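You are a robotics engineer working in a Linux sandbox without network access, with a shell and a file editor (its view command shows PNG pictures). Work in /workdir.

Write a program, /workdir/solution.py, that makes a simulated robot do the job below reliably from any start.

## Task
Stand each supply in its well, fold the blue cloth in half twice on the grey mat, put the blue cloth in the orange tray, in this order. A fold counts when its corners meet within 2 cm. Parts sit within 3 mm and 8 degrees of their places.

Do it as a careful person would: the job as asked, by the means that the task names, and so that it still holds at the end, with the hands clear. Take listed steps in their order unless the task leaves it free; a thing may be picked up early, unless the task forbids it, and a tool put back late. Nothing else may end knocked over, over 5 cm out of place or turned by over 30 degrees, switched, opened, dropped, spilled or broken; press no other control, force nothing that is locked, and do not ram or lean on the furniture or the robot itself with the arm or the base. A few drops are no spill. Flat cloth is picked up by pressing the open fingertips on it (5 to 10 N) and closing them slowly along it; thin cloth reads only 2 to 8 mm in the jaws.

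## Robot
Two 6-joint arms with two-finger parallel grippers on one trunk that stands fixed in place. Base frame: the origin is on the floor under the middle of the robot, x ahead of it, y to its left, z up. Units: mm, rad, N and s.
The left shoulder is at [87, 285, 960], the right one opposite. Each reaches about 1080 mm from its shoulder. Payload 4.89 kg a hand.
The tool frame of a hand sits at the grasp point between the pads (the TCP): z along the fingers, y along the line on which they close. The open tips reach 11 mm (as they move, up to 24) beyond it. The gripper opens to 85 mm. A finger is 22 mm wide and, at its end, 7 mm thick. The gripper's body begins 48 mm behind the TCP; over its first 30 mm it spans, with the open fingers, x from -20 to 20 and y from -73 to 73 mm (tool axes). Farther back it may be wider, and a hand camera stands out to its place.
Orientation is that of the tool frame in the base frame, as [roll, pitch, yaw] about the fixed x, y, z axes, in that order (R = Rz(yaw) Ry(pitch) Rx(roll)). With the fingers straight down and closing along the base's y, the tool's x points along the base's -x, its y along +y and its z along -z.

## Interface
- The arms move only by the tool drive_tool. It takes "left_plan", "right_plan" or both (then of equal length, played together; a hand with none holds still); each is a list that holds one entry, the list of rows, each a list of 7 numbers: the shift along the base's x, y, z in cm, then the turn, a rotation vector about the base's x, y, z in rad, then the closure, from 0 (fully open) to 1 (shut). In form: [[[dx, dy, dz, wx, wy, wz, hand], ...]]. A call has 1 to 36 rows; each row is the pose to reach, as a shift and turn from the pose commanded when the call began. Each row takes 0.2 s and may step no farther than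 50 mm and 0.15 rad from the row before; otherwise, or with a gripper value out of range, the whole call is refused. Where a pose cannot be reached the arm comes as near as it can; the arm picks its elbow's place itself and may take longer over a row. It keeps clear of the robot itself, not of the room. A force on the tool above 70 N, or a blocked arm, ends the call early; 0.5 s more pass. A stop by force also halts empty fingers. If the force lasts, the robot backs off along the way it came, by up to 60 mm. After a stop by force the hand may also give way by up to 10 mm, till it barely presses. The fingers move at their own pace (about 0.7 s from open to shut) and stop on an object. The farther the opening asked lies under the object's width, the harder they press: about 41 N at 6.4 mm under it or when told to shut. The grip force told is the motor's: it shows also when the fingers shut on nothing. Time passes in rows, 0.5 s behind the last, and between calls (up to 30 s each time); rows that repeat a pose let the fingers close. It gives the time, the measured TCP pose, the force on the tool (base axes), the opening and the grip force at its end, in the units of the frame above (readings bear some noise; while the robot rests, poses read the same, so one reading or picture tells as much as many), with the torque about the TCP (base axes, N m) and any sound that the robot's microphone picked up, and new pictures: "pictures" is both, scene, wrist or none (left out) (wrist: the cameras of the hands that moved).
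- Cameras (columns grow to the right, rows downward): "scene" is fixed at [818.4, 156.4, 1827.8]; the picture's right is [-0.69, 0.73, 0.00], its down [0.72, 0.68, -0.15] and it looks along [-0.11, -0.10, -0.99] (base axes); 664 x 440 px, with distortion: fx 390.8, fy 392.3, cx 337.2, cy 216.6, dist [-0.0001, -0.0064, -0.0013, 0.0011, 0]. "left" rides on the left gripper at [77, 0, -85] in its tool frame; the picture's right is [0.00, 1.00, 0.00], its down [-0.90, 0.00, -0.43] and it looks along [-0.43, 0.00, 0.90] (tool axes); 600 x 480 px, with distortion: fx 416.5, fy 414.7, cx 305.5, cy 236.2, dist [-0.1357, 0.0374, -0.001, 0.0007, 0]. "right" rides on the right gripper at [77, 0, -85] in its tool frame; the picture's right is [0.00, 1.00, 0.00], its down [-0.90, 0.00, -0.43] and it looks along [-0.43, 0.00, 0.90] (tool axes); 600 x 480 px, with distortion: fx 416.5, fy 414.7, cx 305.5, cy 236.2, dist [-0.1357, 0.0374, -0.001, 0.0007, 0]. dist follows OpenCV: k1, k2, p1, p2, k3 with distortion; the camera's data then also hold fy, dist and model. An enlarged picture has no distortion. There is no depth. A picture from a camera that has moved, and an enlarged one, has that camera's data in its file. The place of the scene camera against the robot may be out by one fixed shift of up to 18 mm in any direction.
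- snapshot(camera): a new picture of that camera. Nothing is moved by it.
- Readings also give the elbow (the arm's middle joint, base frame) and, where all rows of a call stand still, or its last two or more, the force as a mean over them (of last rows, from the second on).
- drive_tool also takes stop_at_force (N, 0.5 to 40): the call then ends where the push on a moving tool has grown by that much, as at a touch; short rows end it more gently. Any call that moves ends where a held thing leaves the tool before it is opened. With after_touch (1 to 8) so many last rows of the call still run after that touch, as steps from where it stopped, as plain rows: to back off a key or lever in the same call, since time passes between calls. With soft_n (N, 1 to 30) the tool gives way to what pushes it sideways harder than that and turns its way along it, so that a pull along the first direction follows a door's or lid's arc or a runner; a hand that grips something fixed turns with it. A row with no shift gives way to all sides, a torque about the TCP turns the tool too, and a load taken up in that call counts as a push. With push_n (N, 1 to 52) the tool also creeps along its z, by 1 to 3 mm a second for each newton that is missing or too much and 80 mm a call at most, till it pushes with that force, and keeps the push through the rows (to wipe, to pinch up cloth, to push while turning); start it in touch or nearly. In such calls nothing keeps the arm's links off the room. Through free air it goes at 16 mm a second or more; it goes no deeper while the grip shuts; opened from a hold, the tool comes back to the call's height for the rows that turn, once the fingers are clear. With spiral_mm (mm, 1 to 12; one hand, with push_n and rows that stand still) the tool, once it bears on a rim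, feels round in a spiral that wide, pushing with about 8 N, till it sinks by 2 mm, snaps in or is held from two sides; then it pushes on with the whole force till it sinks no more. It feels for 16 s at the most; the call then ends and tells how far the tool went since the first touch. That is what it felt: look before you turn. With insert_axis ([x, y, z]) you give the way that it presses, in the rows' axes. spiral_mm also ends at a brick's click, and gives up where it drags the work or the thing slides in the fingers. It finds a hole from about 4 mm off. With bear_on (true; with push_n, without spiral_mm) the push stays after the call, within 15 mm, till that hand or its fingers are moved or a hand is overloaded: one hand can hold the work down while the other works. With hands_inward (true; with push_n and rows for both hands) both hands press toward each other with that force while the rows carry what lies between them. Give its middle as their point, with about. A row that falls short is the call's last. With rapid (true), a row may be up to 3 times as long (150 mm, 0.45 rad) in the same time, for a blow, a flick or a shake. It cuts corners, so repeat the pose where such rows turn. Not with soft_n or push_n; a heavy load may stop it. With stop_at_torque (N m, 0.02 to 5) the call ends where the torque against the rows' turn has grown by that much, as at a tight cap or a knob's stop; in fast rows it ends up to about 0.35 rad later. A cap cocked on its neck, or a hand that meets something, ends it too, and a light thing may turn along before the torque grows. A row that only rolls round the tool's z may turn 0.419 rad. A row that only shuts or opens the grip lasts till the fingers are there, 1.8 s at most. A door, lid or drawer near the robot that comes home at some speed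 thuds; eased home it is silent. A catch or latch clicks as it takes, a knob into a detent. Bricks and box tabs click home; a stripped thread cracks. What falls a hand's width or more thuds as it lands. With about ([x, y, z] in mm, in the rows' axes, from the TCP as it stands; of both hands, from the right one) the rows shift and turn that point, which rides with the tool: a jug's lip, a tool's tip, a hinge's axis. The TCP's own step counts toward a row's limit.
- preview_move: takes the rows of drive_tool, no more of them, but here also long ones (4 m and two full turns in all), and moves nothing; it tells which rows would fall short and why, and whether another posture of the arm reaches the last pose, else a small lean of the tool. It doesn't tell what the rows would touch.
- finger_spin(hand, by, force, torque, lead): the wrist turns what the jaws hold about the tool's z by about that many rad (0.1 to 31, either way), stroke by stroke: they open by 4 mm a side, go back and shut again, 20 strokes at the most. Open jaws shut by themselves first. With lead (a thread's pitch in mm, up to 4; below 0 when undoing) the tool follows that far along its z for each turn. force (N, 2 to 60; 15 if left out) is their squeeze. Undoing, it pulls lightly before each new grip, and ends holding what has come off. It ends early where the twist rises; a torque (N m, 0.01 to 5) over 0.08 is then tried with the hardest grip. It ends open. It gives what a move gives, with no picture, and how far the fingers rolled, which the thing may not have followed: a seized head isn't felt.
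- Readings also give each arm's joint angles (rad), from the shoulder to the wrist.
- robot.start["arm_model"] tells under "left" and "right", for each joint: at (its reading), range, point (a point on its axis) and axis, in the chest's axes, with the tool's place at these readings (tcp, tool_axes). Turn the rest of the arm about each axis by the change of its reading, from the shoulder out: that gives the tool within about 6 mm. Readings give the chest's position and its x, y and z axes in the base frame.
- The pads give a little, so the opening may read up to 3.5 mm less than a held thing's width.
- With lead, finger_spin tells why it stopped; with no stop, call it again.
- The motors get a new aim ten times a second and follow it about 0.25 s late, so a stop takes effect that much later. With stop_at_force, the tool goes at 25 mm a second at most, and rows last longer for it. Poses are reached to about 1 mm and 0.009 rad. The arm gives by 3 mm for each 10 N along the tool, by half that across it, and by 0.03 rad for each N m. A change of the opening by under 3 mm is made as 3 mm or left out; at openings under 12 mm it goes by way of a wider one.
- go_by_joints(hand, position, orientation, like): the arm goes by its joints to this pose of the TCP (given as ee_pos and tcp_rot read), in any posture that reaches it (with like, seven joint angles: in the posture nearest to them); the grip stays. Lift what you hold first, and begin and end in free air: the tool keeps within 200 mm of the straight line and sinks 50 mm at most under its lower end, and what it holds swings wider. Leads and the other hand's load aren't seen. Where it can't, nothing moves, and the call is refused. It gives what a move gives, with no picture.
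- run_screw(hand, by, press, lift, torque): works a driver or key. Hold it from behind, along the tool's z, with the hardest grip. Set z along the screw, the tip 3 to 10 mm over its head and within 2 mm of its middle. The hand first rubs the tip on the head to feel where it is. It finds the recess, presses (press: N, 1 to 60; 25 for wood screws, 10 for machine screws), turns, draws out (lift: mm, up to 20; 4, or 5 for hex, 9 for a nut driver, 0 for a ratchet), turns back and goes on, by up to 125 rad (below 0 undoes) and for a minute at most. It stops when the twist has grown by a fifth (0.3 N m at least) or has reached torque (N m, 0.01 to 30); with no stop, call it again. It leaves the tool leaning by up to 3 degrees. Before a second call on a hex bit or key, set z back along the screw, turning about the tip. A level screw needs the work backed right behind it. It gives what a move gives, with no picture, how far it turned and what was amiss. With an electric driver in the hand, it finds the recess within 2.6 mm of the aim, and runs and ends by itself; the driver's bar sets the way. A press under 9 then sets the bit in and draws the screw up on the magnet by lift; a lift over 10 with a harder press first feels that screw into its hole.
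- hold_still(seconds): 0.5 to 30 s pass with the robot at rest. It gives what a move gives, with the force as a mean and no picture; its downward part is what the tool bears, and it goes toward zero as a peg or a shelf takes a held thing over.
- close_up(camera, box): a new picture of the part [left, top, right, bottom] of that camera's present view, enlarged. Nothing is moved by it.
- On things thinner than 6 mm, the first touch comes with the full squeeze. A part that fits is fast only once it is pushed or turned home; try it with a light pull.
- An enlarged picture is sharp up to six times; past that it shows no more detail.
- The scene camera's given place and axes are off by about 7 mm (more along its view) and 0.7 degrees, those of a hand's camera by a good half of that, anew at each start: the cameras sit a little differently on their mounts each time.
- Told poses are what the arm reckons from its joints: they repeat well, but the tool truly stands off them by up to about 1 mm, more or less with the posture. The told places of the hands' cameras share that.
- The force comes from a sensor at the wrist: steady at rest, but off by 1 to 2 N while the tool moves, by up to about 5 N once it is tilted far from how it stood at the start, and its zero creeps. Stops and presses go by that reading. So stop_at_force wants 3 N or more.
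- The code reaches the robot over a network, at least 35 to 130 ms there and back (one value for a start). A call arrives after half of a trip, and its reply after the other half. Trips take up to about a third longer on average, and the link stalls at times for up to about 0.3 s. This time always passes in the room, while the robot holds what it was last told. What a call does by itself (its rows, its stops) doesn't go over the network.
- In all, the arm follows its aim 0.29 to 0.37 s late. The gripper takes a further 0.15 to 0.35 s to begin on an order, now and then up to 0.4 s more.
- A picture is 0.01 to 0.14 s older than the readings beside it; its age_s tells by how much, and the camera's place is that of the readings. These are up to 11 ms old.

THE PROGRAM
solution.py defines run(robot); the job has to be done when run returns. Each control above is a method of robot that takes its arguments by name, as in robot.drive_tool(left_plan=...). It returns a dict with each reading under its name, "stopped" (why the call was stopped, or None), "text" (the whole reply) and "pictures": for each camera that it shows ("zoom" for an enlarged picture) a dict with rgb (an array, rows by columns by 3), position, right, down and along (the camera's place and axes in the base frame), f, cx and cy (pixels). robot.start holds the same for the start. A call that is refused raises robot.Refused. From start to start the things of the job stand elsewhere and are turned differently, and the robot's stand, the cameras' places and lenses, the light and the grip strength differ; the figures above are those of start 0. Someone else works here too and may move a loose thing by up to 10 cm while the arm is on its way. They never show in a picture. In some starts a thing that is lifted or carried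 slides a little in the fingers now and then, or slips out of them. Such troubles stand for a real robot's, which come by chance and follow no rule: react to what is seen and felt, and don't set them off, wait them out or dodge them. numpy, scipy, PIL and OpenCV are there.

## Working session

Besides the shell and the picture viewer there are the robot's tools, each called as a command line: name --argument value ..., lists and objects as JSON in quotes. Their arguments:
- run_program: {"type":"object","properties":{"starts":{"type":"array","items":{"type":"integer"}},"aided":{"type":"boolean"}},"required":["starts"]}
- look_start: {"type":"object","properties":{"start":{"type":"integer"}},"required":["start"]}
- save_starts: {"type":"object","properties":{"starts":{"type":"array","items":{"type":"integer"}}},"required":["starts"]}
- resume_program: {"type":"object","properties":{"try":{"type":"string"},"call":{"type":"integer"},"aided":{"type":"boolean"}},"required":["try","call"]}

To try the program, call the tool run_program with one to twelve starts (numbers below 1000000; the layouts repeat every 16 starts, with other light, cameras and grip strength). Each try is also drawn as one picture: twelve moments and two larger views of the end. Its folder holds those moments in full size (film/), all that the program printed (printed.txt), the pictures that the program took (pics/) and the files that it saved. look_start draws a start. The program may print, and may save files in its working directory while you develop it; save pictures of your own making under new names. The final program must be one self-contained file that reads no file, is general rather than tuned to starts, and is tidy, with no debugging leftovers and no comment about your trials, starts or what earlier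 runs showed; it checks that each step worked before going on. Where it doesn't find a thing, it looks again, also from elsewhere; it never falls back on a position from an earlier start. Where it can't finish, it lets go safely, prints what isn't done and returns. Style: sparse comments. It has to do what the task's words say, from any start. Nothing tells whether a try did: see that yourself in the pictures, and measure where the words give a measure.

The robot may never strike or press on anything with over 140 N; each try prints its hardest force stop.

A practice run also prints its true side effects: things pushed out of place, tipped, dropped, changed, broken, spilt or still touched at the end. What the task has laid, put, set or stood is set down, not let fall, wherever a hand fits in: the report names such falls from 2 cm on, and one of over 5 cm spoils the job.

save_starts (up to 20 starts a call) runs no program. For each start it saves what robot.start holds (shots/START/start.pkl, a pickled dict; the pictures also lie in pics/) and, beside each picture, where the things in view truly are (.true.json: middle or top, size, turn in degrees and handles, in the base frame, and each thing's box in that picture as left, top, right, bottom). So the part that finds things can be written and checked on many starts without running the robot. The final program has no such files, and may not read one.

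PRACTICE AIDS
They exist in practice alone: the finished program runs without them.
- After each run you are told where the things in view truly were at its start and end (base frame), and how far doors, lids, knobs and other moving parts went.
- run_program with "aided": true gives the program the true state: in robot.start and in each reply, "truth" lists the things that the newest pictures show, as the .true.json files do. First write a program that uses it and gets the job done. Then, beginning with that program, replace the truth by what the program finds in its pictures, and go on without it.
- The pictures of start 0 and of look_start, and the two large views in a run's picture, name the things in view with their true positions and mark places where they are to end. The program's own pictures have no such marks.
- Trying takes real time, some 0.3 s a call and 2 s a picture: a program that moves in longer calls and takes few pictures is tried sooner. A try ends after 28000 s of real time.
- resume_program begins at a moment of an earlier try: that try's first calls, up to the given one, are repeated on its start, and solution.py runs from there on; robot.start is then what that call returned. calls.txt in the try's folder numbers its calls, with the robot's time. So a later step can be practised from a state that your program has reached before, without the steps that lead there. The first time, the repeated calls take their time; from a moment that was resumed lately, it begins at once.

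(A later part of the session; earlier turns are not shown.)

```bash
cd /workdir && cat src/d_see.py
```

```text
# ---------------------------------------------------------------- seeing the cloth

SIDE = 250.0
TRAY_SIDE = 200.0
TRAY_HEIGHT = 20.0
Corner = namedtuple("Corner", "point inward quality")
Shape = namedtuple("Shape", "centre angle sides fill outline")


def blueness(view, white):
    shares = balanced(cv2.GaussianBlur(view.rgb.astype(np.float32), (0, 0), 0.8) + 4, white)
    return shares[..., 2] - shares[..., 0]


def cloth_outline(view, white, near, z):
    """The cloth's silhouette in pixels, or None."""
    blue = blueness(view, white)
    lead = blue - np.maximum(0.48 * ndimage.maximum_filter(blue, 5), 0.05)
    mask = np.uint8(cv2.resize(lead, None, fx=3, fy=3, interpolation=cv2.INTER_CUBIC) > 0)
    mask = cv2.morphologyEx(mask, cv2.MORPH_CLOSE, cv2.getStructuringElement(cv2.MORPH_ELLIPSE, (15, 15)))
    for contour in sorted(cv2.findContours(mask, cv2.RETR_EXTERNAL, cv2.CHAIN_APPROX_NONE)[0],
                          key=cv2.contourArea, reverse=True)[:4]:
        pixels = (contour[:, 0] - 1) / 3
        outline = view.on_level(pixels, z)
        if area(outline) > 2500 and norm(outline.mean(0) - near) < 300:
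            return pixels
    return None


def area(outline):
    return abs(cv2.contourArea(outline.astype(np.float32)))


def evenly(outline):
    """The outline anticlockwise, with a point each millimetre."""
    outline = ndimage.gaussian_filter1d(outline, 2.0, axis=0, mode="wrap")
    if cv2.contourArea(outline.astype(np.float32), True) < 0:
        outline = outline[::-1]
    closed = np.vstack([outline, outline[:1]])
    way = np.r_[0, np.cumsum(np.linalg.norm(np.diff(closed, axis=0), axis=1))]
    return np.stack([np.interp(np.arange(0, way[-1]), way, column) for column in closed.T], -1)


def cross(a, b):
    return a[..., 0] * b[..., 1] - a[..., 1] * b[..., 0]


def tips(outline):
    """Pointed places of an even outline: apex, the two edges' directions and bluntness."""
    ahead, behind = np.roll(outline, -7, 0) - outline, outline - np.roll(outline, 7, 0)
    bend = np.arctan2(cross(behind, ahead), (ahead * behind).sum(1))
    found = []
    for i in np.flatnonzero((bend > 0.55) & (bend == ndimage.maximum_filter1d(bend, 13, mode="wrap"))):
        lines = []
        for sign in (1, -1):
            points = outline[(i + sign * np.arange(3, 19)) % len(outline)]
            _, spread, axes = np.linalg.svd(points - points.mean(0))
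            lines.append((points.mean(0), axes[0] * np.sign(axes[0] @ (points[-1] - points[0])), spread[1] / 4))
        (p, u, crooked_u), (q, v, crooked_v) = lines
        if cross(u, v) > 0.25:
            apex = p + u * cross(q - p, v) / cross(u, v)
            blunt = np.linalg.norm(outline - apex, axis=1).min() * norm(u - v)
            found.append((apex, u, v, blunt + 3 * (crooked_u + crooked_v)))
    return found


def beyond(points, centre, halves):
    """How far the points lie outside a parallelogram (negative inside); halves lead to the middles of its sides."""
    normals = np.linalg.inv(halves)
    return ((abs((points - centre) @ normals) - 1) / np.linalg.norm(normals, axis=0)).max(-1)


def fit_sheet(shape, side=None):
    """Middle and halves of the parallelogram that most of the outline runs along, with equal sides if given."""
    def halves(x):
        return np.array([half if side is None else unit(half) * side / 2 for half in x[2:].reshape(2, 2)])

    axes = np.array([along(shape.angle), across(along(shape.angle))])
    shifts = [np.zeros(2)] if side is None else [(side - shape.sides) / 2 * s for s in product((-1, 1), repeat=2)]
    fits = [optimize.least_squares(lambda x: beyond(shape.outline[::3], x[:2], halves(x)),
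                                   np.r_[shape.centre + shift @ axes, (axes * shape.sides[:, None] / 2).ravel()],
                                   loss="cauchy", f_scale=2.5) for shift in shifts]
    x = min(fits, key=lambda fit: fit.cost).x
    return x[:2], halves(x)


def meeting(rays):
    """The point nearest to the rays, each an origin and a direction."""
    flats = [np.eye(len(way)) - np.outer(unit(way), unit(way)) for _, way in rays]
    return np.linalg.lstsq(sum(flats), sum(flat @ origin for flat, (origin, _) in zip(flats, rays)), rcond=None)[0]


def quadrangle(shape):
    """Where the corners of a nearly flat sheet belong, going by the edges that lead to each."""
    centre, halves = fit_sheet(shape)
    shares = (shape.outline - centre) @ np.linalg.inv(halves)
    corners = []
    for signs in np.array([(1, 1), (-1, 1), (-1, -1), (1, -1)]):
        edges = []
        for out, on in permutations((shares * signs).T):
            points = shape.outline[(on > 0.1 * out) & (on < 0.75 * out)].astype(np.float32)
            edges.append(cv2.fitLine(points, cv2.DIST_HUBER, 0, 0.01, 0.01).reshape(2, 2)[::-1])
        corners.append(meeting(edges))
    return np.array(corners)


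class Sight:
    """The cloth as several cameras see it at one time."""

    def __init__(self, views, whites, near, z):
        self.z = z
        seen = [(view, cloth_outline(view, whites[view.camera], near, z)) for view in views]
        self.views = [view for view, pixels in seen if pixels is not None]
        self.outlines = [evenly(view.on_level(pixels, z)) for view, pixels in seen if pixels is not None]

    def shape(self):
        """The rectangle around what all cameras take for cloth."""
        grid = Grid(self.outlines[0].mean(0), 260, 1.0)
        votes = []
        for view, outline in zip(self.views, self.outlines):
            inside = cv2.fillPoly(np.zeros(grid.points.shape[:2], np.uint8), [np.int32(grid.cell(outline).round())], 1)
            votes.append(np.where(view.shows(at(grid.points, self.z)), 4 * inside.astype(int) - 3, 0))
        mask = (sum(votes) > 0).astype(np.uint8)
        contour = max(cv2.findContours(mask, cv2.RETR_EXTERNAL, cv2.CHAIN_APPROX_NONE)[0], key=len)
        outline = evenly(grid.place(contour[:, 0]))
        centre, sides, degrees = cv2.minAreaRect(outline.astype(np.float32))
        angle = np.radians(degrees + 90 * (sides[1] > sides[0]))
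        return Shape(np.array(centre), angle, np.sort(sides)[::-1], area(outline) / np.prod(sides), outline)

    def corners(self):
        """Corners of the silhouette on which at least two cameras agree, best first."""
        marks = [(view, *tip) for view, outline in zip(self.views, self.outlines) for tip in tips(outline)
                 if view.shows(at(tip[0], self.z), 12)]
        found = []
        for group in (*combinations(marks, 3), *combinations(marks, 2)):
            if len({mark[0] for mark in group}) < len(group):
                continue
            rays = [(view.pos, at(apex, self.z) - view.pos) for view, apex, *_ in group]
            point = meeting(rays)
            height = point[2] - self.z
            if not -9 < height < 45 or max(norm(np.cross(point - o, unit(way))) for o, way in rays) > 2 * len(group) - 1:
                continue
            inward = unit(sum(unit(u + v) * unit(way)[2] ** 8 for (_, _, u, v, _), (_, way) in zip(group, rays)))
            quality = sum(np.exp(-((np.arccos(u @ v) - 1.62) / 0.5) ** 2) / (1 + (blunt / 5) ** 2)
                          for _, _, u, v, blunt in group)
            found.append(Corner(point, inward, quality / (1 + (max(height, 0) / 40) ** 2)))
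        kept = []
        for corner in sorted(found, key=lambda corner: -corner.quality):
            if all(norm(corner.point - other.point) > 15 for other in kept):
                kept.append(corner)
        return kept


def orange(view, bench, grid):
    shares = balanced(view.sample(at(grid.points, bench.table + TRAY_HEIGHT)), bench.white[view.camera])
    return (shares[..., 0] > 0.47) & (shares[..., 1] > shares[..., 2] + 0.04)


def find_tray(view, bench):
    """Middle and direction of the tray, or None."""
    grid = Grid(bench.middle, 600, 2.0, bench.angle)
    for blob in blobs(orange(view, bench, grid), 2000):
        centre, sides, degrees = cv2.minAreaRect(grid.points[blob].astype(np.float32))
        note("tray", centre, sides, degrees)
        if abs(np.subtract(sides, TRAY_SIDE)).max() < 14:
            return np.array(centre), np.radians(degrees)
    return None
```

```bash
cd /workdir && cat src/e_cloth.py
```

```text
# ---------------------------------------------------------------- handling the cloth

# A pinch: where the fingers meet, the heading they close along, the heading that is to lie along the line
# of the hands, and how the hand moves while it closes.
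Hold = namedtuple("Hold", "point axis way stroke", defaults=(None, np.zeros(2)))

# With a bite, one finger pins the cloth that far from its edge. The other, lower by drop, scrapes the edge up to it.
Grip = namedtuple("Grip", "opening bite drop")
RIDGE = Grip(48.0, 0.0, 0.0)
END_BITE = Grip(40.0, 28.0, 2.0)
STACK_BITE = Grip(70.0, 55.0, 4.5)

# The cloth ends as a rectangle of width and length that begins margin before the line of the hands.
# It is drawn over the mat by drag; with a span, the hands are first parted about that far, till it is taut.
Job = namedtuple("Job", "grip width length margin drag span")
SPREAD = Job(RIDGE, SIDE, SIDE, 20.0, 30.0, 190.0)
TRIANGLE = Job(RIDGE, 320.0, 177.0, 0.0, 30.0, 285.0)
DRAW_OUT = Job(RIDGE, 130.0, 310.0, 15.0, 0.0, None)
FIRST_FOLD = Job(RIDGE, SIDE, SIDE / 2, 17.0, 50.0, None)
CARRY = Job(STACK_BITE, 177.0, 177.0, 45.0, 0.0, None)
Course = namedtuple("Course", "holds steps frames angle")
CORNER_INSET = 24.0
FOLD_SIDE = 45.0
FOLD_LEAN = 0.7
FOLD_OVER = 5.0


def centre_line(centre, length, width):
    """Holds on the line that halves a sheet; length and width lead from its middle to the middles of its sides."""
    width = width * np.sign(cross(width, length))
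    return [Hold(centre + sign * (width - 16 * unit(width)), heading(length), heading(length) - np.pi / 2)
            for sign in (-1, 1)]


def corner_hold(point, inward, inset, turn=np.pi / 2):
    """A hold across a corner; turn is the angle from the line of the hands to the corner's inward direction."""
    return Hold(point[:2] + inset * unit(inward), heading(inward) + np.pi / 2, heading(inward) - turn)


def edge_hold(point, inward, grip):
    inward = unit(inward)
    return Hold(point + grip.bite * inward, heading(inward), heading(inward) - np.pi / 2, grip.opening / 2 * inward)


class Carrier:
    """Pinches the cloth, lifts it and lays it down again."""

    def __init__(self, bench):
        self.bench, self.body, self.plan = bench, bench.body, bench.plan
        self.z = bench.z + 2
        self.retakes = {}

    def grasps(self, holds, grip, hands=HANDS):
        """Ways for the hands to take the holds, as cost and poses in the holds' order."""
        found = []
        for order, flips in product(permutations(hands, len(holds)), product((1, -1), repeat=len(holds))):
            wishes = {}
            for hand, hold, flip in zip(order, holds, flips):
                pose = self.body.arm[hand].unwound(make_pose(at(hold.point, self.z), hold.axis + flip * np.pi / 2))
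                wishes[hand] = Wish(pose[:3], pose[3], (0.0, -flip * grip.drop / grip.opening), True, hold.stroke)
            cost, frame = self.plan.frame(wishes)
            if frame:
                found.append((cost, {h: frame[h] for h in order}))
        return found

    def places(self, job):
        """Cost, middle and direction of the spots on the mat where the cloth can lie."""
        found = []
        for turn, x, y in product(np.arange(8) * np.pi / 4, (-100, -70, -40, -10, 30), (-30, 0, 30)):
            half = np.max([abs(turned([job.length / 2, sign * job.width / 2], turn)) for sign in (1, -1)], 0)
            centre, angle = self.bench.middle + turned([x, y], self.bench.angle), self.bench.angle + turn
            hem = [[*centre + turned([job.length / 2 + job.drag, side], angle), self.z + 40, 25]
                   for side in np.linspace(-0.5, 0.5, 7) * job.width]
            if (abs(np.array([x, y])) + half < MAT_HALF - 8).all() and gap(np.array(hem), self.plan.things) > 0:
                found.append(((abs(x + 10) + abs(y)) / 500 + 0.02 * abs(wrap(turn)), centre, angle))
        return sorted(found, key=lambda place: place[0])

    def sweep(self, holds, grasp, job, centre, angle):
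        """Wishes that lift the holds, bring them over the spot and lay the cloth down behind them."""
        points = np.array([pose[:2] for pose in grasp.values()])
        middle, chord = points.mean(0), points[-1] - points[0]
        first = heading(chord) if len(holds) == 2 else holds[0].way
        turn = wrap(angle - np.pi / 2 - first)
        hang = job.length - 0.6 * job.margin
        line = centre - along(angle) * (job.length / 2 - job.margin)
        top = line + along(angle) * (hang + job.drag)

        def step(centre, part, apart, height, level=False):
            return {h: Wish(at(centre + sign * apart / 2 * along(first + part * turn), pose[2] + height),
                            pose[3] + part * (turn - wrap(hold.way - first)),
                            (pose[4:] @ along(pose[3]), 0.0), level)
                    for (h, pose), hold, sign in zip(grasp.items(), holds, (-1, 1))}

        close = np.clip(norm(chord) - 30, 95, job.span - 60) if job.span else norm(chord)
        span = job.span or close
        return [step(middle, 0, (close + norm(chord)) / 2, 50), step(middle, 0, close, hang),
                step((middle + top) / 2, 0.5, close, hang + 25), step(top, 1, close, hang + 25),
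                step(top, 1, span, hang + 25), step(top, 1, span, hang - 12 - 0.1 * job.drag),
                step((top + line) / 2, 1, span, hang * 0.42), step(line, 1, span, 7, True)]

    def fold_overs(self, centre, length, width, carrier):
        """Ways to turn one end of a strip onto the other, as cost, course and the corner where all tips end.

        Length leads from the strip's middle to an end, width to its open side.
        """
        found = []
        for half in (length, -length):
            way = across(unit(width)) * np.sign(cross(width, half))
            side = width - FOLD_SIDE * unit(width)
            hold = edge_hold(centre - half + side, way, END_BITE)
            path = 2 * half - (2 * END_BITE.bite - FOLD_OVER) * way
            tips = Corner(centre + half + width, -unit(unit(half) + unit(width)), 1.0)
            after = self.grasps([edge_hold(tips.point, tips.inward, STACK_BITE)], STACK_BITE, [carrier])
            for cost, grasp in self.grasps([hold], END_BITE):
                (hand, pose), = grasp.items()
                tilt, back = pose[4:] @ along(pose[3]), -way @ across(along(pose[3]))
                steps = [{hand: Wish(pose[:3] + at(part * path, 12 + height * norm(path)), pose[3],
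                                     (tilt, back * FOLD_LEAN * part))}
                         for part, height in ((0.04, 0.04), (0.25, 0.25), (0.5, 0.32), (0.8, 0.22), (1.0, 0.0))]
                more, frames = self.plan.frames(steps, grasp)
                if frames:
                    cost += more + min([c for c, _ in after], default=2.0)
                    found.append((cost, Course([hold], steps, [grasp] + frames, heading(way)), tips))
        return sorted(found, key=lambda fold: fold[0])

    def retake_cost(self, job, centre, angle):
        """How hard the next fold is to make there."""
        key = (job, *centre, angle)
        if key not in self.retakes and job in (SPREAD, FIRST_FOLD):
            length, width = along(angle) * job.length / 2, across(along(angle)) * job.width / 2
            if job is SPREAD:
                ways = [way for halves in permutations((length, width))
                        for way in self.grasps(centre_line(centre, *halves), RIDGE)]
            else:
                ways = self.fold_overs(centre, width, length, self.bench.tray_hand)
            self.retakes[key] = min([way[0] for way in ways], default=3.0)
        return self.retakes.get(key, 0.0)

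    def course(self, options, job, places=None):
        """The cheapest course from one of the sets of holds to one of the places."""
        least, best = np.inf, None
        grasps = sorted(((*grasp, holds) for holds in options for grasp in self.grasps(holds, job.grip)),
                        key=lambda grasp: grasp[0])
        for cost, centre, angle in (places or self.places(job)) if grasps else ():
            for more, grasp, holds in grasps:
                steps = self.sweep(holds, grasp, job, centre, angle)
                limit = 2 * (least - cost - more)
                if limit > 0 and self.plan.frames(steps[-1:], None, limit)[1]:
                    total, frames = self.plan.frames(steps, grasp, limit)
                    total = cost + more + total / 2 + (self.retake_cost(job, centre, angle) if frames else 0)
                    if total < least:
                        least, best = total - 0.05, Course(holds, steps, [grasp] + frames, angle)
        note("plan", job[1:3], least, *([(h, p.round(2)) for h, p in f.items()] for f in (best.frames if best else [])[::8]))
        return best

    def pinch(self, course, grip):
        """Presses the open fingertips down and closes them slowly along the surface."""
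        body, frame = self.body, course.frames[0]
        strokes = {h: hold.stroke for h, hold in zip(frame, course.holds)}
        first = {h: shifted(frame[h], -strokes[h]) for h in frame}
        if not self.plan.approach({h: raised(first[h], 70) for h in frame}, grip.opening):
            return False
        if not body.follow({h: raised(first[h], 8 - tip_retreat(grip.opening)) for h in frame}, speed=110):
            parts = np.r_[np.zeros(6), np.linspace(0, 1, int(grip.opening / 4) + 1), 1]
            body.play({h: [shifted(body.aim[h], part * strokes[h]) for part in parts[:-1]] for h in frame},
                      {h: grip.opening * (1 - parts[1:]) for h in frame}, push_n=8)
            rep(body, "pinch", frame)
            body.follow({h: raised(body.aim[h], 14) for h in frame}, speed=40, opening=0)
            if self.held(frame):
                return True
        self.release(frame)
        return False

    def held(self, hands):
        return all(self.body.width(h) > 0.8 for h in hands)

    def release(self, hands):
        self.body.grip(hands, 15, 30, 45, 60)
        self.body.follow({h: raised(self.body.aim[h], 70) for h in hands}, speed=120)

    def stretch(self, course):
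        """Parts the hands till the cloth is taut; gives the frames that lay it down at that span."""
        body, frame = self.body, course.frames[5]
        first, second = frame.values()
        ways = {h: sign * unit(second[:3] - first[:3]) for h, sign in zip(frame, (-1, 1))}
        wide = {h: shifted(frame[h], 20 * ways[h]) for h in frame}
        body.follow(frame, *[wide] * self.plan.passable(frame, wide), speed=12, stop_at_force=3.5)
        rep(body, "taut", frame)
        extra = np.mean([(body.aim[h] - frame[h])[:3] @ ways[h] for h in frame]) - 3
        note("extra", extra)
        steps = [{h: wish._replace(point=wish.point + extra * ways[h]) for h, wish in step.items()}
                 for step in course.steps[4:]]
        frames = self.plan.frames(steps, {h: body.aim[h] for h in frame})[1] if extra > -25 else None
        if frames is None and extra < 0:
            body.grip([max(frame, key=body.width)], 40, 60)
        return frames or course.frames[5:]

    def lay(self, course, job):
        """Runs a course; tells whether the cloth was held all the way."""
        body, frames = self.body, course.frames
        hands = list(frames[0])
        if not self.pinch(course, job.grip):
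            return False
        if body.follow(*frames[1:5], speed=110, dwell=3):
            rep(body, "STOPPED", hands)
            self.plan.travel(frames[4])
        rep(body, "up", hands)
        frames = self.stretch(course) if job.span and self.held(hands) else frames[5:]
        if body.follow(*frames, speed=90, dwell=1):
            rep(body, "STOPPED", hands)
            body.follow(frames[-1], speed=90)
        rep(body, "down", hands)
        held = self.held(hands)
        self.release(hands)
        return held

    def fold_over(self, course):
        """Turns the held end over, then lets it unroll over the lower finger and strokes it out."""
        body = self.body
        (hand, last), = course.frames[-1].items()
        if not self.pinch(course, END_BITE):
            return False
        if body.follow(*course.frames[1:], speed=70, dwell=1):
            rep(body, "STOPPED", [hand])
            self.release([hand])
            return False
        rep(body, "over", [hand])
        way, up = along(course.angle), tool_frame(last)[1][:, 1]
        up = up * np.sign(-up[:2] @ way)
        openings = np.linspace(10, 60, 6)
        body.play({hand: [shifted(last, up * opening / 2) for opening in openings]}, {hand: openings})
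        body.move(hand, shifted(body.aim[hand], at(45 * way, 8)), shifted(body.aim[hand], at(60 * way, 80)), speed=70)
        return True

    def tug(self, ends, amount):
        """Presses on two corners and draws them apart."""
        body, way = self.body, unit(ends[1] - ends[0])
        holds = [Hold(end + sign * amount / 2 * way, heading(way) + np.pi / 2, None, sign * amount / 2 * way)
                 for end, sign in zip(ends, (-1, 1))]
        for _, frame in sorted(self.grasps(holds, RIDGE), key=lambda grasp: grasp[0]):
            strokes = {h: hold.stroke for h, hold in zip(frame, holds)}
            if self.plan.approach({h: shifted(frame[h], at(-strokes[h], 60)) for h in frame}, 30):
                body.follow({h: raised(body.aim[h], -55) for h in frame}, speed=110)
                parts = np.r_[np.zeros(6), np.linspace(0, 1, int(amount / 8) + 4), 1]
                body.play({h: [shifted(body.aim[h], part * strokes[h]) for part in parts] for h in frame},
                          {h: 30 + 5 * parts for h in frame}, push_n=4)
                rep(body, "tugged", frame)
                body.follow({h: raised(body.aim[h], 60) for h in frame}, speed=110)
                return True
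        return False

    def slide(self, start, goal):
        """Presses on the cloth at one point and draws it to the other."""
        body = self.body
        yaw = self.bench.angle + wrap(heading(start - goal) - self.bench.angle, np.pi)
        plans = [self.plan.frames([{h: Wish(at(p, self.z), yaw, level=True)} for p in (start, goal)]) for h in HANDS]
        frames = min(plans, key=lambda plan: plan[0])[1]
        if frames:
            (hand, pose), = frames[0].items()
            if self.plan.approach({hand: raised(pose, 90)}, 60):
                body.move(hand, raised(pose, 8), speed=100)
                body.grip([hand], *[60] * 4, push_n=4)
                body.move(hand, raised(frames[1][hand], body.aim[hand][2] - self.z), speed=60, push_n=4)
                rep(body, "slid", [hand])
                body.move(hand, raised(body.aim[hand], 90), speed=120)


class Cloth:
    """Spreads the cloth, folds it twice and puts it in the tray."""

    def __init__(self, bench):
        self.bench, self.body, self.plan = bench, bench.body, bench.plan
        self.carrier = Carrier(bench)
        self.z = self.carrier.z
        self.open_side = np.zeros(2)

    def look(self, near=None):
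        bench = self.bench
        bench.stand_back()
        near = bench.middle if near is None else near
        views = [self.body.enlarge(view, bench.square(near, 200, self.z)) for view in bench.watch]
        sight = Sight(views, bench.white, near, self.z)
        if not sight.views:
            raise Failure("the cloth was not found")
        seen(self, views, sight, near)
        return sight

    def moves(self, sight, shape):
        """Ways to open the cloth further, as promise, holds and job."""
        corners = [corner for corner in sight.corners()[:5] if corner.quality > 0.3]
        note("corners", *[(c.point.round(), round(heading(c.inward), 2), round(c.quality, 2)) for c in corners])
        far = shape.outline[np.linalg.norm(shape.outline - shape.centre, axis=1).argmax()]
        found = [(0.05, [corner_hold(far, shape.centre - far, 34)], DRAW_OUT)]
        found += [(0.1 * c.quality, [corner_hold(c.point, c.inward, 34)], DRAW_OUT) for c in corners]
        for a, b in permutations(corners, 2):
            start, end = (np.linalg.norm(shape.outline - c.point[:2], axis=1).argmin() for c in (a, b))
            way, chord = (end - start) % len(shape.outline), (b.point - a.point)[:2]
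            if 100 < norm(chord) < SIDE + 14 and way < 380:
                job, turns, promise = SPREAD, (np.pi / 4, 3 * np.pi / 4), 1 / (1 + ((way - 240) / 80) ** 2)
            elif norm(chord) > SIDE + 25:
                job, turns, promise = TRIANGLE, (0.0, np.pi), 0.15 * (area(shape.outline) < 0.45 * SIDE ** 2)
            else:
                continue
            holds = [corner_hold(c.point, c.inward, CORNER_INSET, turn) for c, turn in zip((a, b), turns)]
            found.append((promise * a.quality * b.quality, holds, job))
        return found

    def open_further(self, sight, shape, tries):
        moves = [(promise * np.exp(min(0.1 * tries, 0.7) * self.plan.random.normal()), holds, job)
                 for promise, holds, job in self.moves(sight, shape)]
        moves.sort(key=lambda move: -move[0])
        spots = Grid(self.bench.middle, 75, 15.0, self.bench.angle).points[2:-2].reshape(-1, 2)
        handy = spots[cdist(spots, [arm.base[:2] for arm in self.body.arm.values()]).max(1).argmin()]
        middle = shape.outline.mean(0)
        for promise, holds, job in moves:
            if promise < 0.5 * moves[0][0] and norm(middle - handy) > 40:
                return self.carrier.slide(middle, handy)
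            course = self.carrier.course([holds], job)
            if course:
                note("MOVE", promise, job[1:3], [h.point.round() for h in holds])
                return self.carrier.lay(course, job)
        raise Failure("the cloth lies out of reach")

    def square_up(self, corners, slack):
        """Draws out the side or diagonal that falls short the most; False if none does."""
        sides = np.linalg.norm(corners - np.roll(corners, -1, 0), axis=1)
        diagonals = np.linalg.norm(corners[:2] - corners[2:], axis=1)
        needs = [(SIDE + 1 - side, i, (i + 1) % 4) for i, side in enumerate(sides)]
        needs += [(max(diagonals.mean(), (SIDE + 1) * np.sqrt(2)) - length, i, i + 2) for i, length in enumerate(diagonals)]
        inner = corners + 0.23 * (corners.mean(0) - corners)
        note("QUAD", sides.round(), diagonals.round())
        return any(need > 3 + slack and self.carrier.tug(inner[[i, j]], need + OVER) for need, i, j in sorted(needs, reverse=True))

    def spread(self):
        tugs = 0
        for tries in range(MAXT):
            sight = self.look()
            shape = sight.shape()
            if tries == MAXT - 1 or tries > 1 and area(shape.outline) < 0.7 * SIDE ** 2 and MAXT < 7:
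                return shape
            if area(shape.outline) > 0.78 * SIDE ** 2:
                corners = quadrangle(shape)
                if tugs < 4 and self.square_up(corners, tugs / 2):
                    tugs += 1
                    continue
                blunt = cdist(corners, shape.outline).min(1)
                note("blunt", blunt.round(), area(shape.outline) / SIDE ** 2)
                if area(shape.outline) > 0.97 * SIDE ** 2 and blunt.max() < 16:
                    return shape
            self.open_further(sight, shape, tries)
            tugs = 0
        raise Failure("the cloth could not be spread")

    def fold_once(self, shape):
        centre, halves = fit_sheet(shape, SIDE)
        lines = [centre_line(centre, sign * length, width) for length, width in permutations(halves) for sign in (1, -1)]
        course = self.carrier.course(lines, FIRST_FOLD)
        if course is None:
            return False
        self.open_side = along(course.angle)
        return self.carrier.lay(course, FIRST_FOLD)

    def fold_again(self, shape):
        centre, (length, width) = fit_sheet(shape)
        for cost, course, tips in self.carrier.fold_overs(centre, length, width * np.sign(width @ self.open_side), self.bench.tray_hand):
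            note("foldplan", cost, course.frames[0], course.frames[-1])
            self.open_side = -tips.inward
            return self.carrier.fold_over(course)
        return False

    def carry(self, shape, places):
        """Takes the folded cloth by its four tips, so that they stay together."""
        centre, halves = fit_sheet(shape)
        diagonal = np.sign(halves @ self.open_side) @ halves
        course = self.carrier.course([[edge_hold(centre + diagonal, -diagonal, STACK_BITE)]], CARRY, places)
        if course is None:
            return False
        self.open_side = -along(course.angle)
        return self.carrier.lay(course, CARRY)

    def stow(self, shape):
        self.plan.park()
        tray, angle = find_tray(self.body.look("scene"), self.bench)
        self.carry(shape, [(0.0, tray, angle + np.pi / 4 + k * np.pi / 2) for k in range(4)])
        return tray
```

```bash
cd /workdir && cat src/dbg.py src/exp.py src/logwrap.py build.sh sm.sh lg.py; tail -60 runs/029_start0/solution.py
```

```text
import time, pickle, os
T0 = time.time()
np.set_printoptions(precision=3, suppress=True, linewidth=200)
def note(*a):
    print(f"[{time.time()-T0:.0f}]", *[np.round(x,2) if isinstance(x,float) else x for x in a], flush=True)
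def tthing(state, name):
    for t in state.get('truth') or []:
        if t['name'] == name: return t
def tcloth(state): return tthing(state,'blue cloth')
def rep(b, tag, hands=HANDS):
    s = b.state
    t = tcloth(s)
    extra = [l for l in s['text'].split('\n') if not any(l.startswith(k) for k in ('clock','left_','right_','chest','left joints','right joints'))]
    f=lambda v,n=0: ' '.join(f'{x:.{n}f}' for x in v)
    print(f"[{time.time()-T0:.0f}|{s.get('clock')}] {tag}:", *[f"{h[0].upper()}({f(b.pose(h)[:3],1)};{f(b.pose(h)[3:],2)}) F({f(s[h+'_ft_force'],1)}) w{s[h+'_gripper_width']}" for h in hands], *[e[:28] if 'as much' in e else e[:200] for e in extra], ('|'.join(f(c) for c in t['own_corners']), t['lies_open'], t['top_z']) if t and 'own_corners' in t else t or '', flush=True)
def fix_start(robot):
    if 'arm_model' not in robot.start:
        robot.start['arm_model'] = pickle.load(open('/workdir/shots/0/start.pkl','rb'))['arm_model']
def layout():
    return int(os.getcwd().split('start')[-1].split('_')[0]) % 16
NKEEP=[0]
def keep(tag, obj):
    NKEEP[0]+=1
    pickle.dump(obj, open(f'k{NKEEP[0]:03d}_{tag}.pkl','wb'))
def vdump(b, views): return [(v.picture, v.camera, b.error[v.camera]) for v in views]
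QUICK=False
def peek(be, cams=('scene',)):
    for c in cams:
        if c=='scene': be.body.enlarge(be.scene, be.square(be.middle, 200, be.z))
        else: be.body.look(c)
def tr(b):
    t=tcloth(b.robot.snapshot(camera='scene')) if b.robot.start.get('truth') else None
    if t: note('TRUE', '|'.join(' '.join(f'{x:.0f}' for x in c) for c in t['own_corners']), t['lies_open'], t['top_z'])
def save_bench(be):
    d={k:v for k,v in be.__dict__.items() if k not in('body','plan','scene','watch','views')}
    pickle.dump((d, vdump(be.body,be.watch), be.body.error), open('bench.pkl','wb'))
def load_bench(b, path):
    d,w,e=pickle.load(open(path,'rb'))
    be=Bench.__new__(Bench); be.__dict__.update(d); be.body=b; b.error.update(e); be.plan=Planner(b,be.table); be.plan.front=np.r_[along(be.angle), be.middle @ along(be.angle) - 215]
    be.watch=[View(*x) for x in w]; be.scene=be.watch[0]; return be
def get_bench(b):
    import glob
    if b.robot.start['clock']>1:
        n=os.getcwd().split('start')[-1].split('_')[0]
        return load_bench(b, sorted(glob.glob(f'/workdir/runs/*_start{n}/bench.pkl'))[-1])
    be=Bench(b); be.calibrate(); save_bench(be); return be
def variant():
    q=open('/workdir/variants.txt').read().strip().split('\n')
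    open('/workdir/variants.txt','w').write('\n'.join(q[1:] or q))
    note('VARIANT',q[0]); return eval('dict('+q[0]+')')
def gaps(b):
    c=np.array(tcloth(b.robot.snapshot(camera='scene'))['own_corners']); note('GAPS', *[f'{i}{j}:{norm(c[i]-c[j]):.0f}' for i,j in combinations(range(4),2)])
def seen(c, views, sight, near):
    b=c.body; t=tcloth(b.robot.snapshot(camera='scene')) if b.robot.start.get('truth') else None
    keep("look", (vdump(b, views), c.bench.white, near, c.z, t, c.open_side))
    sh=sight.shape()
    note(f'SEEN k{NKEEP[0]}', sh.centre.round(), sh.sides.round(), round(area(sh.outline)/62500,2), tfmt(t))
def tfmt(t):
    if not t: return ''
    c=np.array(t['own_corners'])
    return '|'.join(' '.join(f'{x:.0f}' for x in k) for k in c)+f" open {t['lies_open']} gaps "+' '.join(f'{norm(c[i]-c[j]):.0f}' for i,j in ((0,1),(2,3),(0,3),(1,2),(0,2),(1,3)))
def rel(c, tag, d):
    t=tcloth(c.body.robot.snapshot(camera='scene'))
    if t:
        k=np.array(t['own_corners']); d=unit(d); q=(k[:,:2]-k[:,:2].mean(0))@np.array([d,across(d)]).T
        note('REL',tag,'|'.join(f'{a:.0f} {b:.0f} {z-743:.0f}' for (a,b),z in zip(q,k[:,2])), tfmt(t).split('open')[1])
LEAD1=0.;LEAD2=2.
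MAXT=5
def inspect(c,near,tag):
    be=c.bench;b=c.body
    be.plan.park(); vs=[b.enlarge(be.scene,be.square(near,110,be.z))]
    S=Sight(vs,be.white,near,c.z+4); sh=S.shape(); m,hv=fit_sheet(sh); K=m+np.sign(hv@c.open_side)@hv
    for sl,sw,h in product((.8,.65,.5),(0,.4,-.4,.8,-.8,1.2,-1.2),HANDS[::-1]):
        pose=be.plan.camera_pose(h,at(K,c.z),heading(-c.open_side)+sw,sl,220,0.1)
        if pose[2]>790 and be.plan.clear(h,pose) is not None and be.plan.approach({h:pose},85):
            b.grip([h],85); v=b.look(h); vs.append(b.enlarge(v,be.square(K,45,c.z))); break
    keep(tag,(vdump(b,vs),be.white,near,c.z,tcloth(b.robot.snapshot(camera='scene')),c.open_side))
    return sh

QUICK=True
def run(robot):
    b = Body(robot)
    be = get_bench(b); be.tray_hand='right'
    c = Cloth(be); h='right'
    def state():
        t=tcloth(robot.snapshot(camera='scene')); k=np.array(t['own_corners']); return k, unit(np.array([745.,-54])-k[:,:2].mean(0))
    k,inw=state(); c.open_side=-inw
    def press(tag,secs,force,inset=6,wipe=0):
        k,_=state(); top=k[k[:,2]>k[:,2].mean()][:,:2].mean(0)
        pose=b.arm[h].unwound(make_pose(at(top+inset*inw,c.z),heading(inw)))
        be.plan.approach({h:shifted(pose,at(25*inw,60))},10)
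        b.move(h,shifted(pose,at(25*inw,28)),raised(pose,9),speed=70)
        b.grip([h],*[10]*int(5*secs),push_n=force); rep(b,tag,[h])
        if wipe: b.move(h,shifted(b.aim[h],-wipe*inw),speed=20,push_n=force); rep(b,tag,[h])
        b.move(h,raised(b.aim[h],70)); rel(c,tag,-inw)
    rel(c,'first',-inw)
    robot.hold_still(seconds=15); rel(c,'wait',-inw)
    press('2s',2,8)
    press('20s',20,8)
    robot.hold_still(seconds=15); rel(c,'wait',-inw)
    press('30N',4,30)
    inspect(c,k[:,:2].mean(0)+85*inw,'a')
    press('inner',4,8,25)
    press('wipe',1,2,25,8)
    inspect(c,k[:,:2].mean(0)+85*inw,'a')

_run = run
def run(robot):
    import sys, traceback
    keep = sys.stdout
    sys.stdout = open('log.txt', 'w', buffering=1)
    fix_start(robot)
    try:
        _run(robot)
    except Exception:
        traceback.print_exc(file=sys.stdout); traceback.print_exc(file=keep)
    finally:
        sys.stdout = keep
#!/bin/bash
cd /workdir/src && cat "$@" > ../solution.py && python3 -m py_compile ../solution.py && date
#!/bin/bash
# summary of a run number
cd /workdir; for r in $(ls -d runs/$1_start* | sort -V); do echo "== $r"; grep -E "VAR|REL|MOVE|STOPPED|TROUBLE|slid|SEEN|Error|Failure|extra|QUAD|tugged|blunt" $r/log.txt | sed -E 's/^\[[0-9|.]+\] //; s/array//g' | awk '{ if ($1=="MOVE") {printf "%s ", ($3=="(250.0,"?"S":($3=="(320.0,"?"T":"D"))} else if ($1=="STOPPED:") {printf "! "} else if ($1=="extra") {printf "e%d ",$2} else if ($1=="slid:") {printf "slide "} else if ($1=="tugged:") {printf "TUG "} else if ($1=="QUAD"||$1=="blunt") {gsub(/\. /," "); printf "%s ",$0} else if ($1=="SEEN") {match($0,/open [0-9.]+/); printf "(%s) ", substr($0,RSTART+5,RLENGTH-5)} else if ($1=="TRAVEL") {printf "TT "} else print substr($0,1,120) }'; echo; done
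import sys,re
pat=sys.argv[1]
for r in sys.argv[2:]:
    print('==',r); st=[]
    for l in open(f'/workdir/runs/{r}/log.txt'):
        l=l.rstrip()
        if 'stretch' in l: st.append(l.split()[-1]); continue
        if st and 'stretch' in pat: print('  stretch',' '.join(st))
        st=[]
        if re.search(pat+'|Error|Traceback|File ',l):
            l=re.sub(r'np.float64|array|\.0\b|\'','',l); l=re.sub(r'^\[\d+\|?','[',l); l=re.sub(r'\s+',' ',l); l=re.sub(r'(\d{2,})\.\d*',r'\1',l)
            print(l[:260])
    c=np.array(tcloth(b.robot.snapshot(camera='scene'))['own_corners']); note('GAPS', *[f'{i}{j}:{norm(c[i]-c[j]):.0f}' for i,j in combinations(range(4),2)])
def seen(c, views, sight, near):
    b=c.body; t=tcloth(b.robot.snapshot(camera='scene')) if b.robot.start.get('truth') else None
    keep("look", (vdump(b, views), c.bench.white, near, c.z, t, c.open_side))
    sh=sight.shape()
    note(f'SEEN k{NKEEP[0]}', sh.centre.round(), sh.sides.round(), round(area(sh.outline)/62500,2), tfmt(t))
def tfmt(t):
    if not t: return ''
    c=np.array(t['own_corners'])
    return '|'.join(' '.join(f'{x:.0f}' for x in k) for k in c)+f" open {t['lies_open']} gaps "+' '.join(f'{norm(c[i]-c[j]):.0f}' for i,j in ((0,1),(2,3),(0,3),(1,2),(0,2),(1,3)))
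def rel(c, tag, d):
    t=tcloth(c.body.robot.snapshot(camera='scene'))
    if t:
        k=np.array(t['own_corners']); d=unit(d); q=(k[:,:2]-k[:,:2].mean(0))@np.array([d,across(d)]).T
        note('REL',tag,'|'.join(f'{a:.0f} {b:.0f} {z-743:.0f}' for (a,b),z in zip(q,k[:,2])), tfmt(t).split('open')[1])
LEAD1=0.;LEAD2=2.
MAXT=5
def inspect(c,near,tag):
    be=c.bench;b=c.body
    be.plan.park(); vs=[b.enlarge(be.scene,be.square(near,110,be.z))]
    S=Sight(vs,be.white,near,c.z+4); sh=S.shape(); m,hv=fit_sheet(sh); K=m+np.sign(hv@c.open_side)@hv
    for sl,sw,h in product((.8,.65,.5),(0,.4,-.4,.8,-.8,1.2,-1.2),HANDS[::-1]):
        pose=be.plan.camera_pose(h,at(K,c.z),heading(-c.open_side)+sw,sl,220,0.1)
        if pose[2]>790 and be.plan.clear(h,pose) is not None and be.plan.approach({h:pose},85):
            b.grip([h],85); v=b.look(h); vs.append(b.enlarge(v,be.square(K,45,c.z))); break
    keep(tag,(vdump(b,vs),be.white,near,c.z,tcloth(b.robot.snapshot(camera='scene')),c.open_side))
    return sh

QUICK=True
MAXT=8
OVER=4
def run(robot):
    global OVER, FOLD_SIDE, END_BITE
    b = Body(robot)
    be = get_bench(b); be.tray_hand='right'
    be.plan.things=np.array([[*be.middle+turned([30,y],be.angle),790,45] for y in (230,280,330,380,430)])
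    c = Cloth(be); k=layout()
    OVER=(3,7)[k//4%2]; FOLD_SIDE=(45,60)[k%2]; d=(32,40)[k//2%2]; END_BITE=Grip(d+14.,d,3.); note('VAR',OVER,FOLD_SIDE,d)
    sh=c.spread()
    rel(c,'FLAT',along(be.angle))
    if area(sh.outline)<.88*62500 or not c.fold_once(sh): return
    sh=c.look().shape(); rel(c,'F1',c.open_side)
    if sh.sides[1]>145 or not c.fold_again(sh): return
    sh=c.look().shape(); rel(c,'F2',c.open_side)
    inspect(c,sh.centre,'quarter')
    tray=c.stow(sh); be.plan.park(); rel(c,'TRAY',c.open_side)
    inspect(c,tray,'tray')

_run = run
def run(robot):
    import sys, traceback
    keep = sys.stdout
    sys.stdout = open('log.txt', 'w', buffering=1)
    fix_start(robot)
    try:
        _run(robot)
    except Exception:
        traceback.print_exc(file=sys.stdout); traceback.print_exc(file=keep)
    finally:
        sys.stdout = keep
```

```bash
cd /workdir && cat src/x_edge.py | sed -n 1,116p; cat /tmp/ds.py; cat /tmp/c.py; cat kv.py seq.py
```

```text
OVERHANG = 33.0
FLAT_BITE = 20.0
FLAT_LEAN = 1.05
TOW_BITE = Grip(50.0, 36.0, 4.0)
_sweep, _places = Carrier.sweep, Carrier.places

def sweep(self, holds, grasp, job, centre, angle):
    steps = _sweep(self, holds, grasp, job, centre, angle)
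    if job is FIRST_FOLD:
        forward = self.plan.front[:2]
        back = centre @ forward - (self.plan.front[2] + SIDE / 2 - OVERHANG)
        shift = at(-back * (forward + 0.4 * along(angle)), 0)
        steps.append({h: wish._replace(point=wish.point + shift) for h, wish in steps[-1].items()})
    return steps

def places(self, job):
    if job is not FIRST_FOLD:
        return _places(self, job)
    found = []
    for sign, x, y in product((1, -1), (-45, -85, -120), (-70, -35, 0, 35, 70)):
        centre, angle = self.bench.middle + turned([x, y], self.bench.angle), self.bench.angle + sign * np.pi / 2
        hem = [[*centre + turned([job.length / 2 + job.drag, side], angle), self.z + 40, 25]
               for side in np.linspace(-0.5, 0.5, 7) * job.width]
        if gap(np.array(hem), self.plan.things) > 0:
            found.append(((-45 - x) / 100 + abs(y) / 500, centre, angle))
    return sorted(found, key=lambda place: place[0])

def fold_overs(self, centre, length, width, carrier=None):
    half = length * np.sign(length @ self.plan.front[:2])
    way = unit(half)
    start = centre - half + width - FOLD_SIDE * unit(width) + FLAT_BITE * way
    path = 2 * half - (2 * FLAT_BITE - FOLD_OVER) * way
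    found = []
    for hand, flip in product(HANDS, (1, -1)):
        yaw = self.body.arm[hand].unwound(make_pose(at(start, self.z), heading(way) - flip * np.pi / 2))[3]
        steps = [{hand: Wish(at(start + part * path, self.z + height), yaw, (0.0, flip * lean), part <= 0)}
                 for part, height, lean in ((-0.25, 0, FLAT_LEAN), (0, 1, FLAT_LEAN), (0.05, 25, FLAT_LEAN), (0.25, 65, 0.5), (0.5, 80, 0.0),
                                            (0.8, 58, -0.7 * FOLD_LEAN), (1, 14, -FOLD_LEAN))]
        cost, frames = self.plan.frames(steps)
        if frames:
            found.append((cost, Course(None, steps, frames, heading(way)), Corner(centre + half + width, -unit(unit(half) + unit(width)), 1.0)))
    return sorted(found, key=lambda fold: fold[0])

_retake = Carrier.retake_cost
def retake_cost(self, job, centre, angle):
    if job is FIRST_FOLD:
        forward = self.plan.front[:2]
        back = centre @ forward - (self.plan.front[2] + SIDE / 2 - OVERHANG)
        centre = centre - back * (forward + 0.4 * along(angle))
    return _retake(self, job, centre, angle)

def fold_over(self, course):
    body = self.body
    (hand, last), = course.frames[-1].items()
    if not self.plan.approach(course.frames[0], 50):
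        return False
    body.follow(course.frames[1], speed=60, dwell=1)
    rep(body, "at edge", [hand]); body.look(hand)
    body.grip([hand], 35, 20, 10, 0, 0, 0)
    rep(body, "flat pinch", [hand]); body.look(hand)
    if body.follow(*course.frames[2:], speed=70, dwell=1):
        rep(body, "STOPPED", [hand])
        self.release([hand])
        return False
    rep(body, "over", [hand]); body.look(hand)
    way, up = along(course.angle), tool_frame(last)[1][:, 1]
    up = up * np.sign(-up[:2] @ way)
    openings = np.linspace(10, 40, 4)
    body.play({hand: [shifted(last, up * opening / 2) for opening in openings]}, {hand: openings})
    body.move(hand, shifted(body.aim[hand], at(35 * way, 4)), shifted(body.aim[hand], at(35 * way, 80)), speed=70)
    return True

def pat(self, point, inward, hands=HANDS, extra=0.0):
    body = self.body
    hold = Hold(point + 12 * inward, heading(inward) + np.pi / 2, None, -35 * inward)
    for _, frame in sorted(self.grasps([hold], RIDGE, hands), key=lambda grasp: grasp[0]):
        (hand, pose), = frame.items()
        if self.plan.approach({hand: shifted(pose, at(35 * inward, 70))}, 14):
            body.move(hand, shifted(pose, at(35 * inward, 22 + extra)), raised(pose, 9 + extra), speed=70)
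            body.grip([hand], *[14] * 10, push_n=8)
            rep(body, "pat", [hand])
            body.move(hand, raised(body.aim[hand], 70), speed=100)
            return

def tow(self, centre, lead, goal, hand):
    """lead leads from the stack's middle to the middle of its outer fold."""
    body = self.body
    hold = edge_hold(centre + lead, -lead, TOW_BITE)
    reach = norm(lead) - TOW_BITE.bite
    way = unit(goal - centre)
    best = (np.inf, None, None)
    for cost, grasp in self.grasps([hold], TOW_BITE, [hand]):
        pose = grasp[hand]
        turn = wrap(heading(way) - heading(lead))
        back = -unit(lead) @ across(along(pose[3]))
        steps = [{hand: Wish(at(centre + (reach + 20 * part) * along(heading(lead) + part * turn), self.z + 12), pose[3] + part * turn,
                             (0.0, TOW_LEAN * back * min(1, 2 * part)))} for part in np.linspace(0.2, 1, 5)]
        steps += [{hand: Wish(at(point, self.z + height), pose[3] + turn, (0.0, TOW_LEAN * back))}
                  for point, height in ((centre + (reach + 60) * way, 42), (goal + reach * way, 36), (goal + (reach + 12) * way, 14))]
        more, frames = self.plan.frames(steps, grasp)
        if cost + more < best[0]:
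            best = (cost + more, Course([hold], steps, [grasp] + frames, heading(way)), turn)
    cost, course, turn = best
    note("towplan", cost)
    if course is None or not self.pinch(course, TOW_BITE):
        return None
    body.follow(*course.frames[1:6], speed=60, dwell=1)
    rep(body, "turned", [hand]); body.look(hand)
    body.follow(*course.frames[6:], speed=60, dwell=1)
    rep(body, "towed", [hand]); body.look(hand)
    body.grip([hand], 15, 25, 35)
    body.move(hand, shifted(body.aim[hand], -50 * tool_frame(body.aim[hand])[1][:, 2]), speed=60)
    return turn

Carrier.sweep, Carrier.places, Carrier.fold_overs, Carrier.retake_cost, Carrier.fold_over, Carrier.pat, Carrier.tow = sweep, places, fold_overs, retake_cost, fold_over, pat, tow
import sys; sys.path.insert(0,'/workdir/src')
from off import *
g=load('a_base.py','b_plan.py','c_room.py','d_see.py','e_cloth.py','dbg.py'); globals().update(g)
from multiprocessing import Pool
def one(f):
    d=pickle.load(open(f,'rb'))
    if len(d)<5 or not d[4]: return None
    vs,wh,near,z,t,*_=d
    S=Sight([View(*x) for x in vs],wh,near,z)
    return f,S.outlines,[v.camera for v in S.views],t,S.views[0].pos
if __name__=='__main__':
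    r=[x for x in Pool(8).map(one,sorted(glob.glob('/workdir/runs/*/k*look.pkl'))) if x]
    pickle.dump(r,open('/tmp/ds.pkl','wb'))
    import collections
    print(len(r),collections.Counter(x[0].split('/')[3][:3] for x in r)); print(np.histogram([x[3]['lies_open'] for x in r],10,(0,1))[0])
    print(sorted({tuple(x[4].round(-1)) for x in r}.__iter__().__next__() for _ in [0]))
    for i in range(16): print(i,np.round(shot(i)['pictures']['scene']['position']),end=' ')
import sys; sys.path.insert(0,'/workdir/src')
from off import *
g=load('a_base.py','b_plan.py','c_room.py','d_see.py','e_cloth.py','dbg.py'); globals().update(g)
g['note']=lambda *a:None
ims=[];lab=[]
for pat in sys.argv[1:]:
  for f in sorted(glob.glob('/workdir/runs/'+pat)):
    vs,wh,near,z,t,*_=pickle.load(open(f,'rb'))
    S=Sight([View(*x) for x in vs],wh,near,z); sh=S.shape()
    G=Grid(sh.centre,170,340/400,np.pi/2)
    im=S.views[0].sample(at(G.points,z+4)); im=np.ascontiguousarray(np.clip(im*(110/np.median(im.mean(-1))),0,255).astype(np.uint8))
    P=lambda p:tuple(int(v) for v in G.cell(p))
    cv2.polylines(im,[np.int32(G.cell(sh.outline))],True,(255,255,0),1)
    for c in S.corners()[:5]:
        cv2.circle(im,P(c.point),int(3+4*c.quality),(255,0,0),1); cv2.line(im,P(c.point),P(c.point[:2]+24*c.inward),(255,0,0),1)
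    for k in t['own_corners']: cv2.circle(im,P(k),3,(0,255,0),-1)
    mv=sorted(Cloth.moves(None,S,sh),key=lambda m:-m[0])
    cv2.polylines(im,[np.int32([G.cell(h.point) for h in mv[0][1]])],False,(255,255,255),1)
    ims.append(im[:,::-1]); lab.append(f.split('runs/')[1][:-9].replace('start','')+' '+' '.join(f'{m[0]:.1f}' for m in mv[:3]))
show(ims,5,400,lab)
# show views saved in keep() pickles: kv.py COLS W glob...
import sys; sys.path.insert(0,'/workdir/src')
from off import *
ims=[];lab=[]
for pat in sys.argv[3:]:
    pat,*sel=pat.split('@')
    for f in sorted(glob.glob('/workdir/runs/'+pat))[:int(sel[1]) if len(sel)>1 else None]:
        d=pickle.load(open(f,'rb')); vs=d[0] if isinstance(d,tuple) else d
        for i,v in enumerate(vs):
            if sel and sel[0] and str(i) not in sel[0]: continue
            ims.append(v[0]['rgb'][::-1,::-1] if v[0]['down'][2]>.3 else v[0]['rgb']); lab.append(f.split('start')[1][:-4])
show(ims,int(sys.argv[1]),int(sys.argv[2]),lab)
# rectified scene close-ups of runs, one row per run:  seq.py W half run...
import sys; sys.path.insert(0,'/workdir/src')
from off import *
g=load('a_base.py'); globals().update(g)
W=int(sys.argv[1]); rows=[]
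for r in sys.argv[2:]:
    r,*sl=r.split(':')
    s=int(r.split('start')[1].split('_')[0])%16; mid=np.array(truth(s)['grey mat']['top'][:2] if s!=9 else [865,-50.]); row=[]
    for f in sorted(glob.glob(f'/workdir/runs/{r}/pics/*zoom*.png')):
        p=pic(f)
        if p['position'][2]>1400:
            v=View(p,'scene'); G=Grid(mid,195,390/W,np.pi/2-np.pi/4*(s==4))
            if not v.shows(at(mid,744),60): continue
            im=v.sample(at(G.points,744)); im=np.clip(im*(105/np.median(im.mean(-1))),0,255).astype(np.uint8)[:,::-1]
            row.append((im,f"{r.split('start')[1]}:{os.path.basename(f)[:3]}"))
    if sl: row=row[int(sl[0] or 0):int(sl[1]) if len(sl)>1 and sl[1] else None]
    rows.append(row)
n=min(max(map(len,rows)),2000//W); ims=[];lab=[]
for row in rows:
    row+= [(np.zeros_like(row[0][0]),'')]*(-len(row)%n)
    ims+=[a for a,b in row]; lab+=[b for a,b in row]
show(ims,n,W,lab)
```

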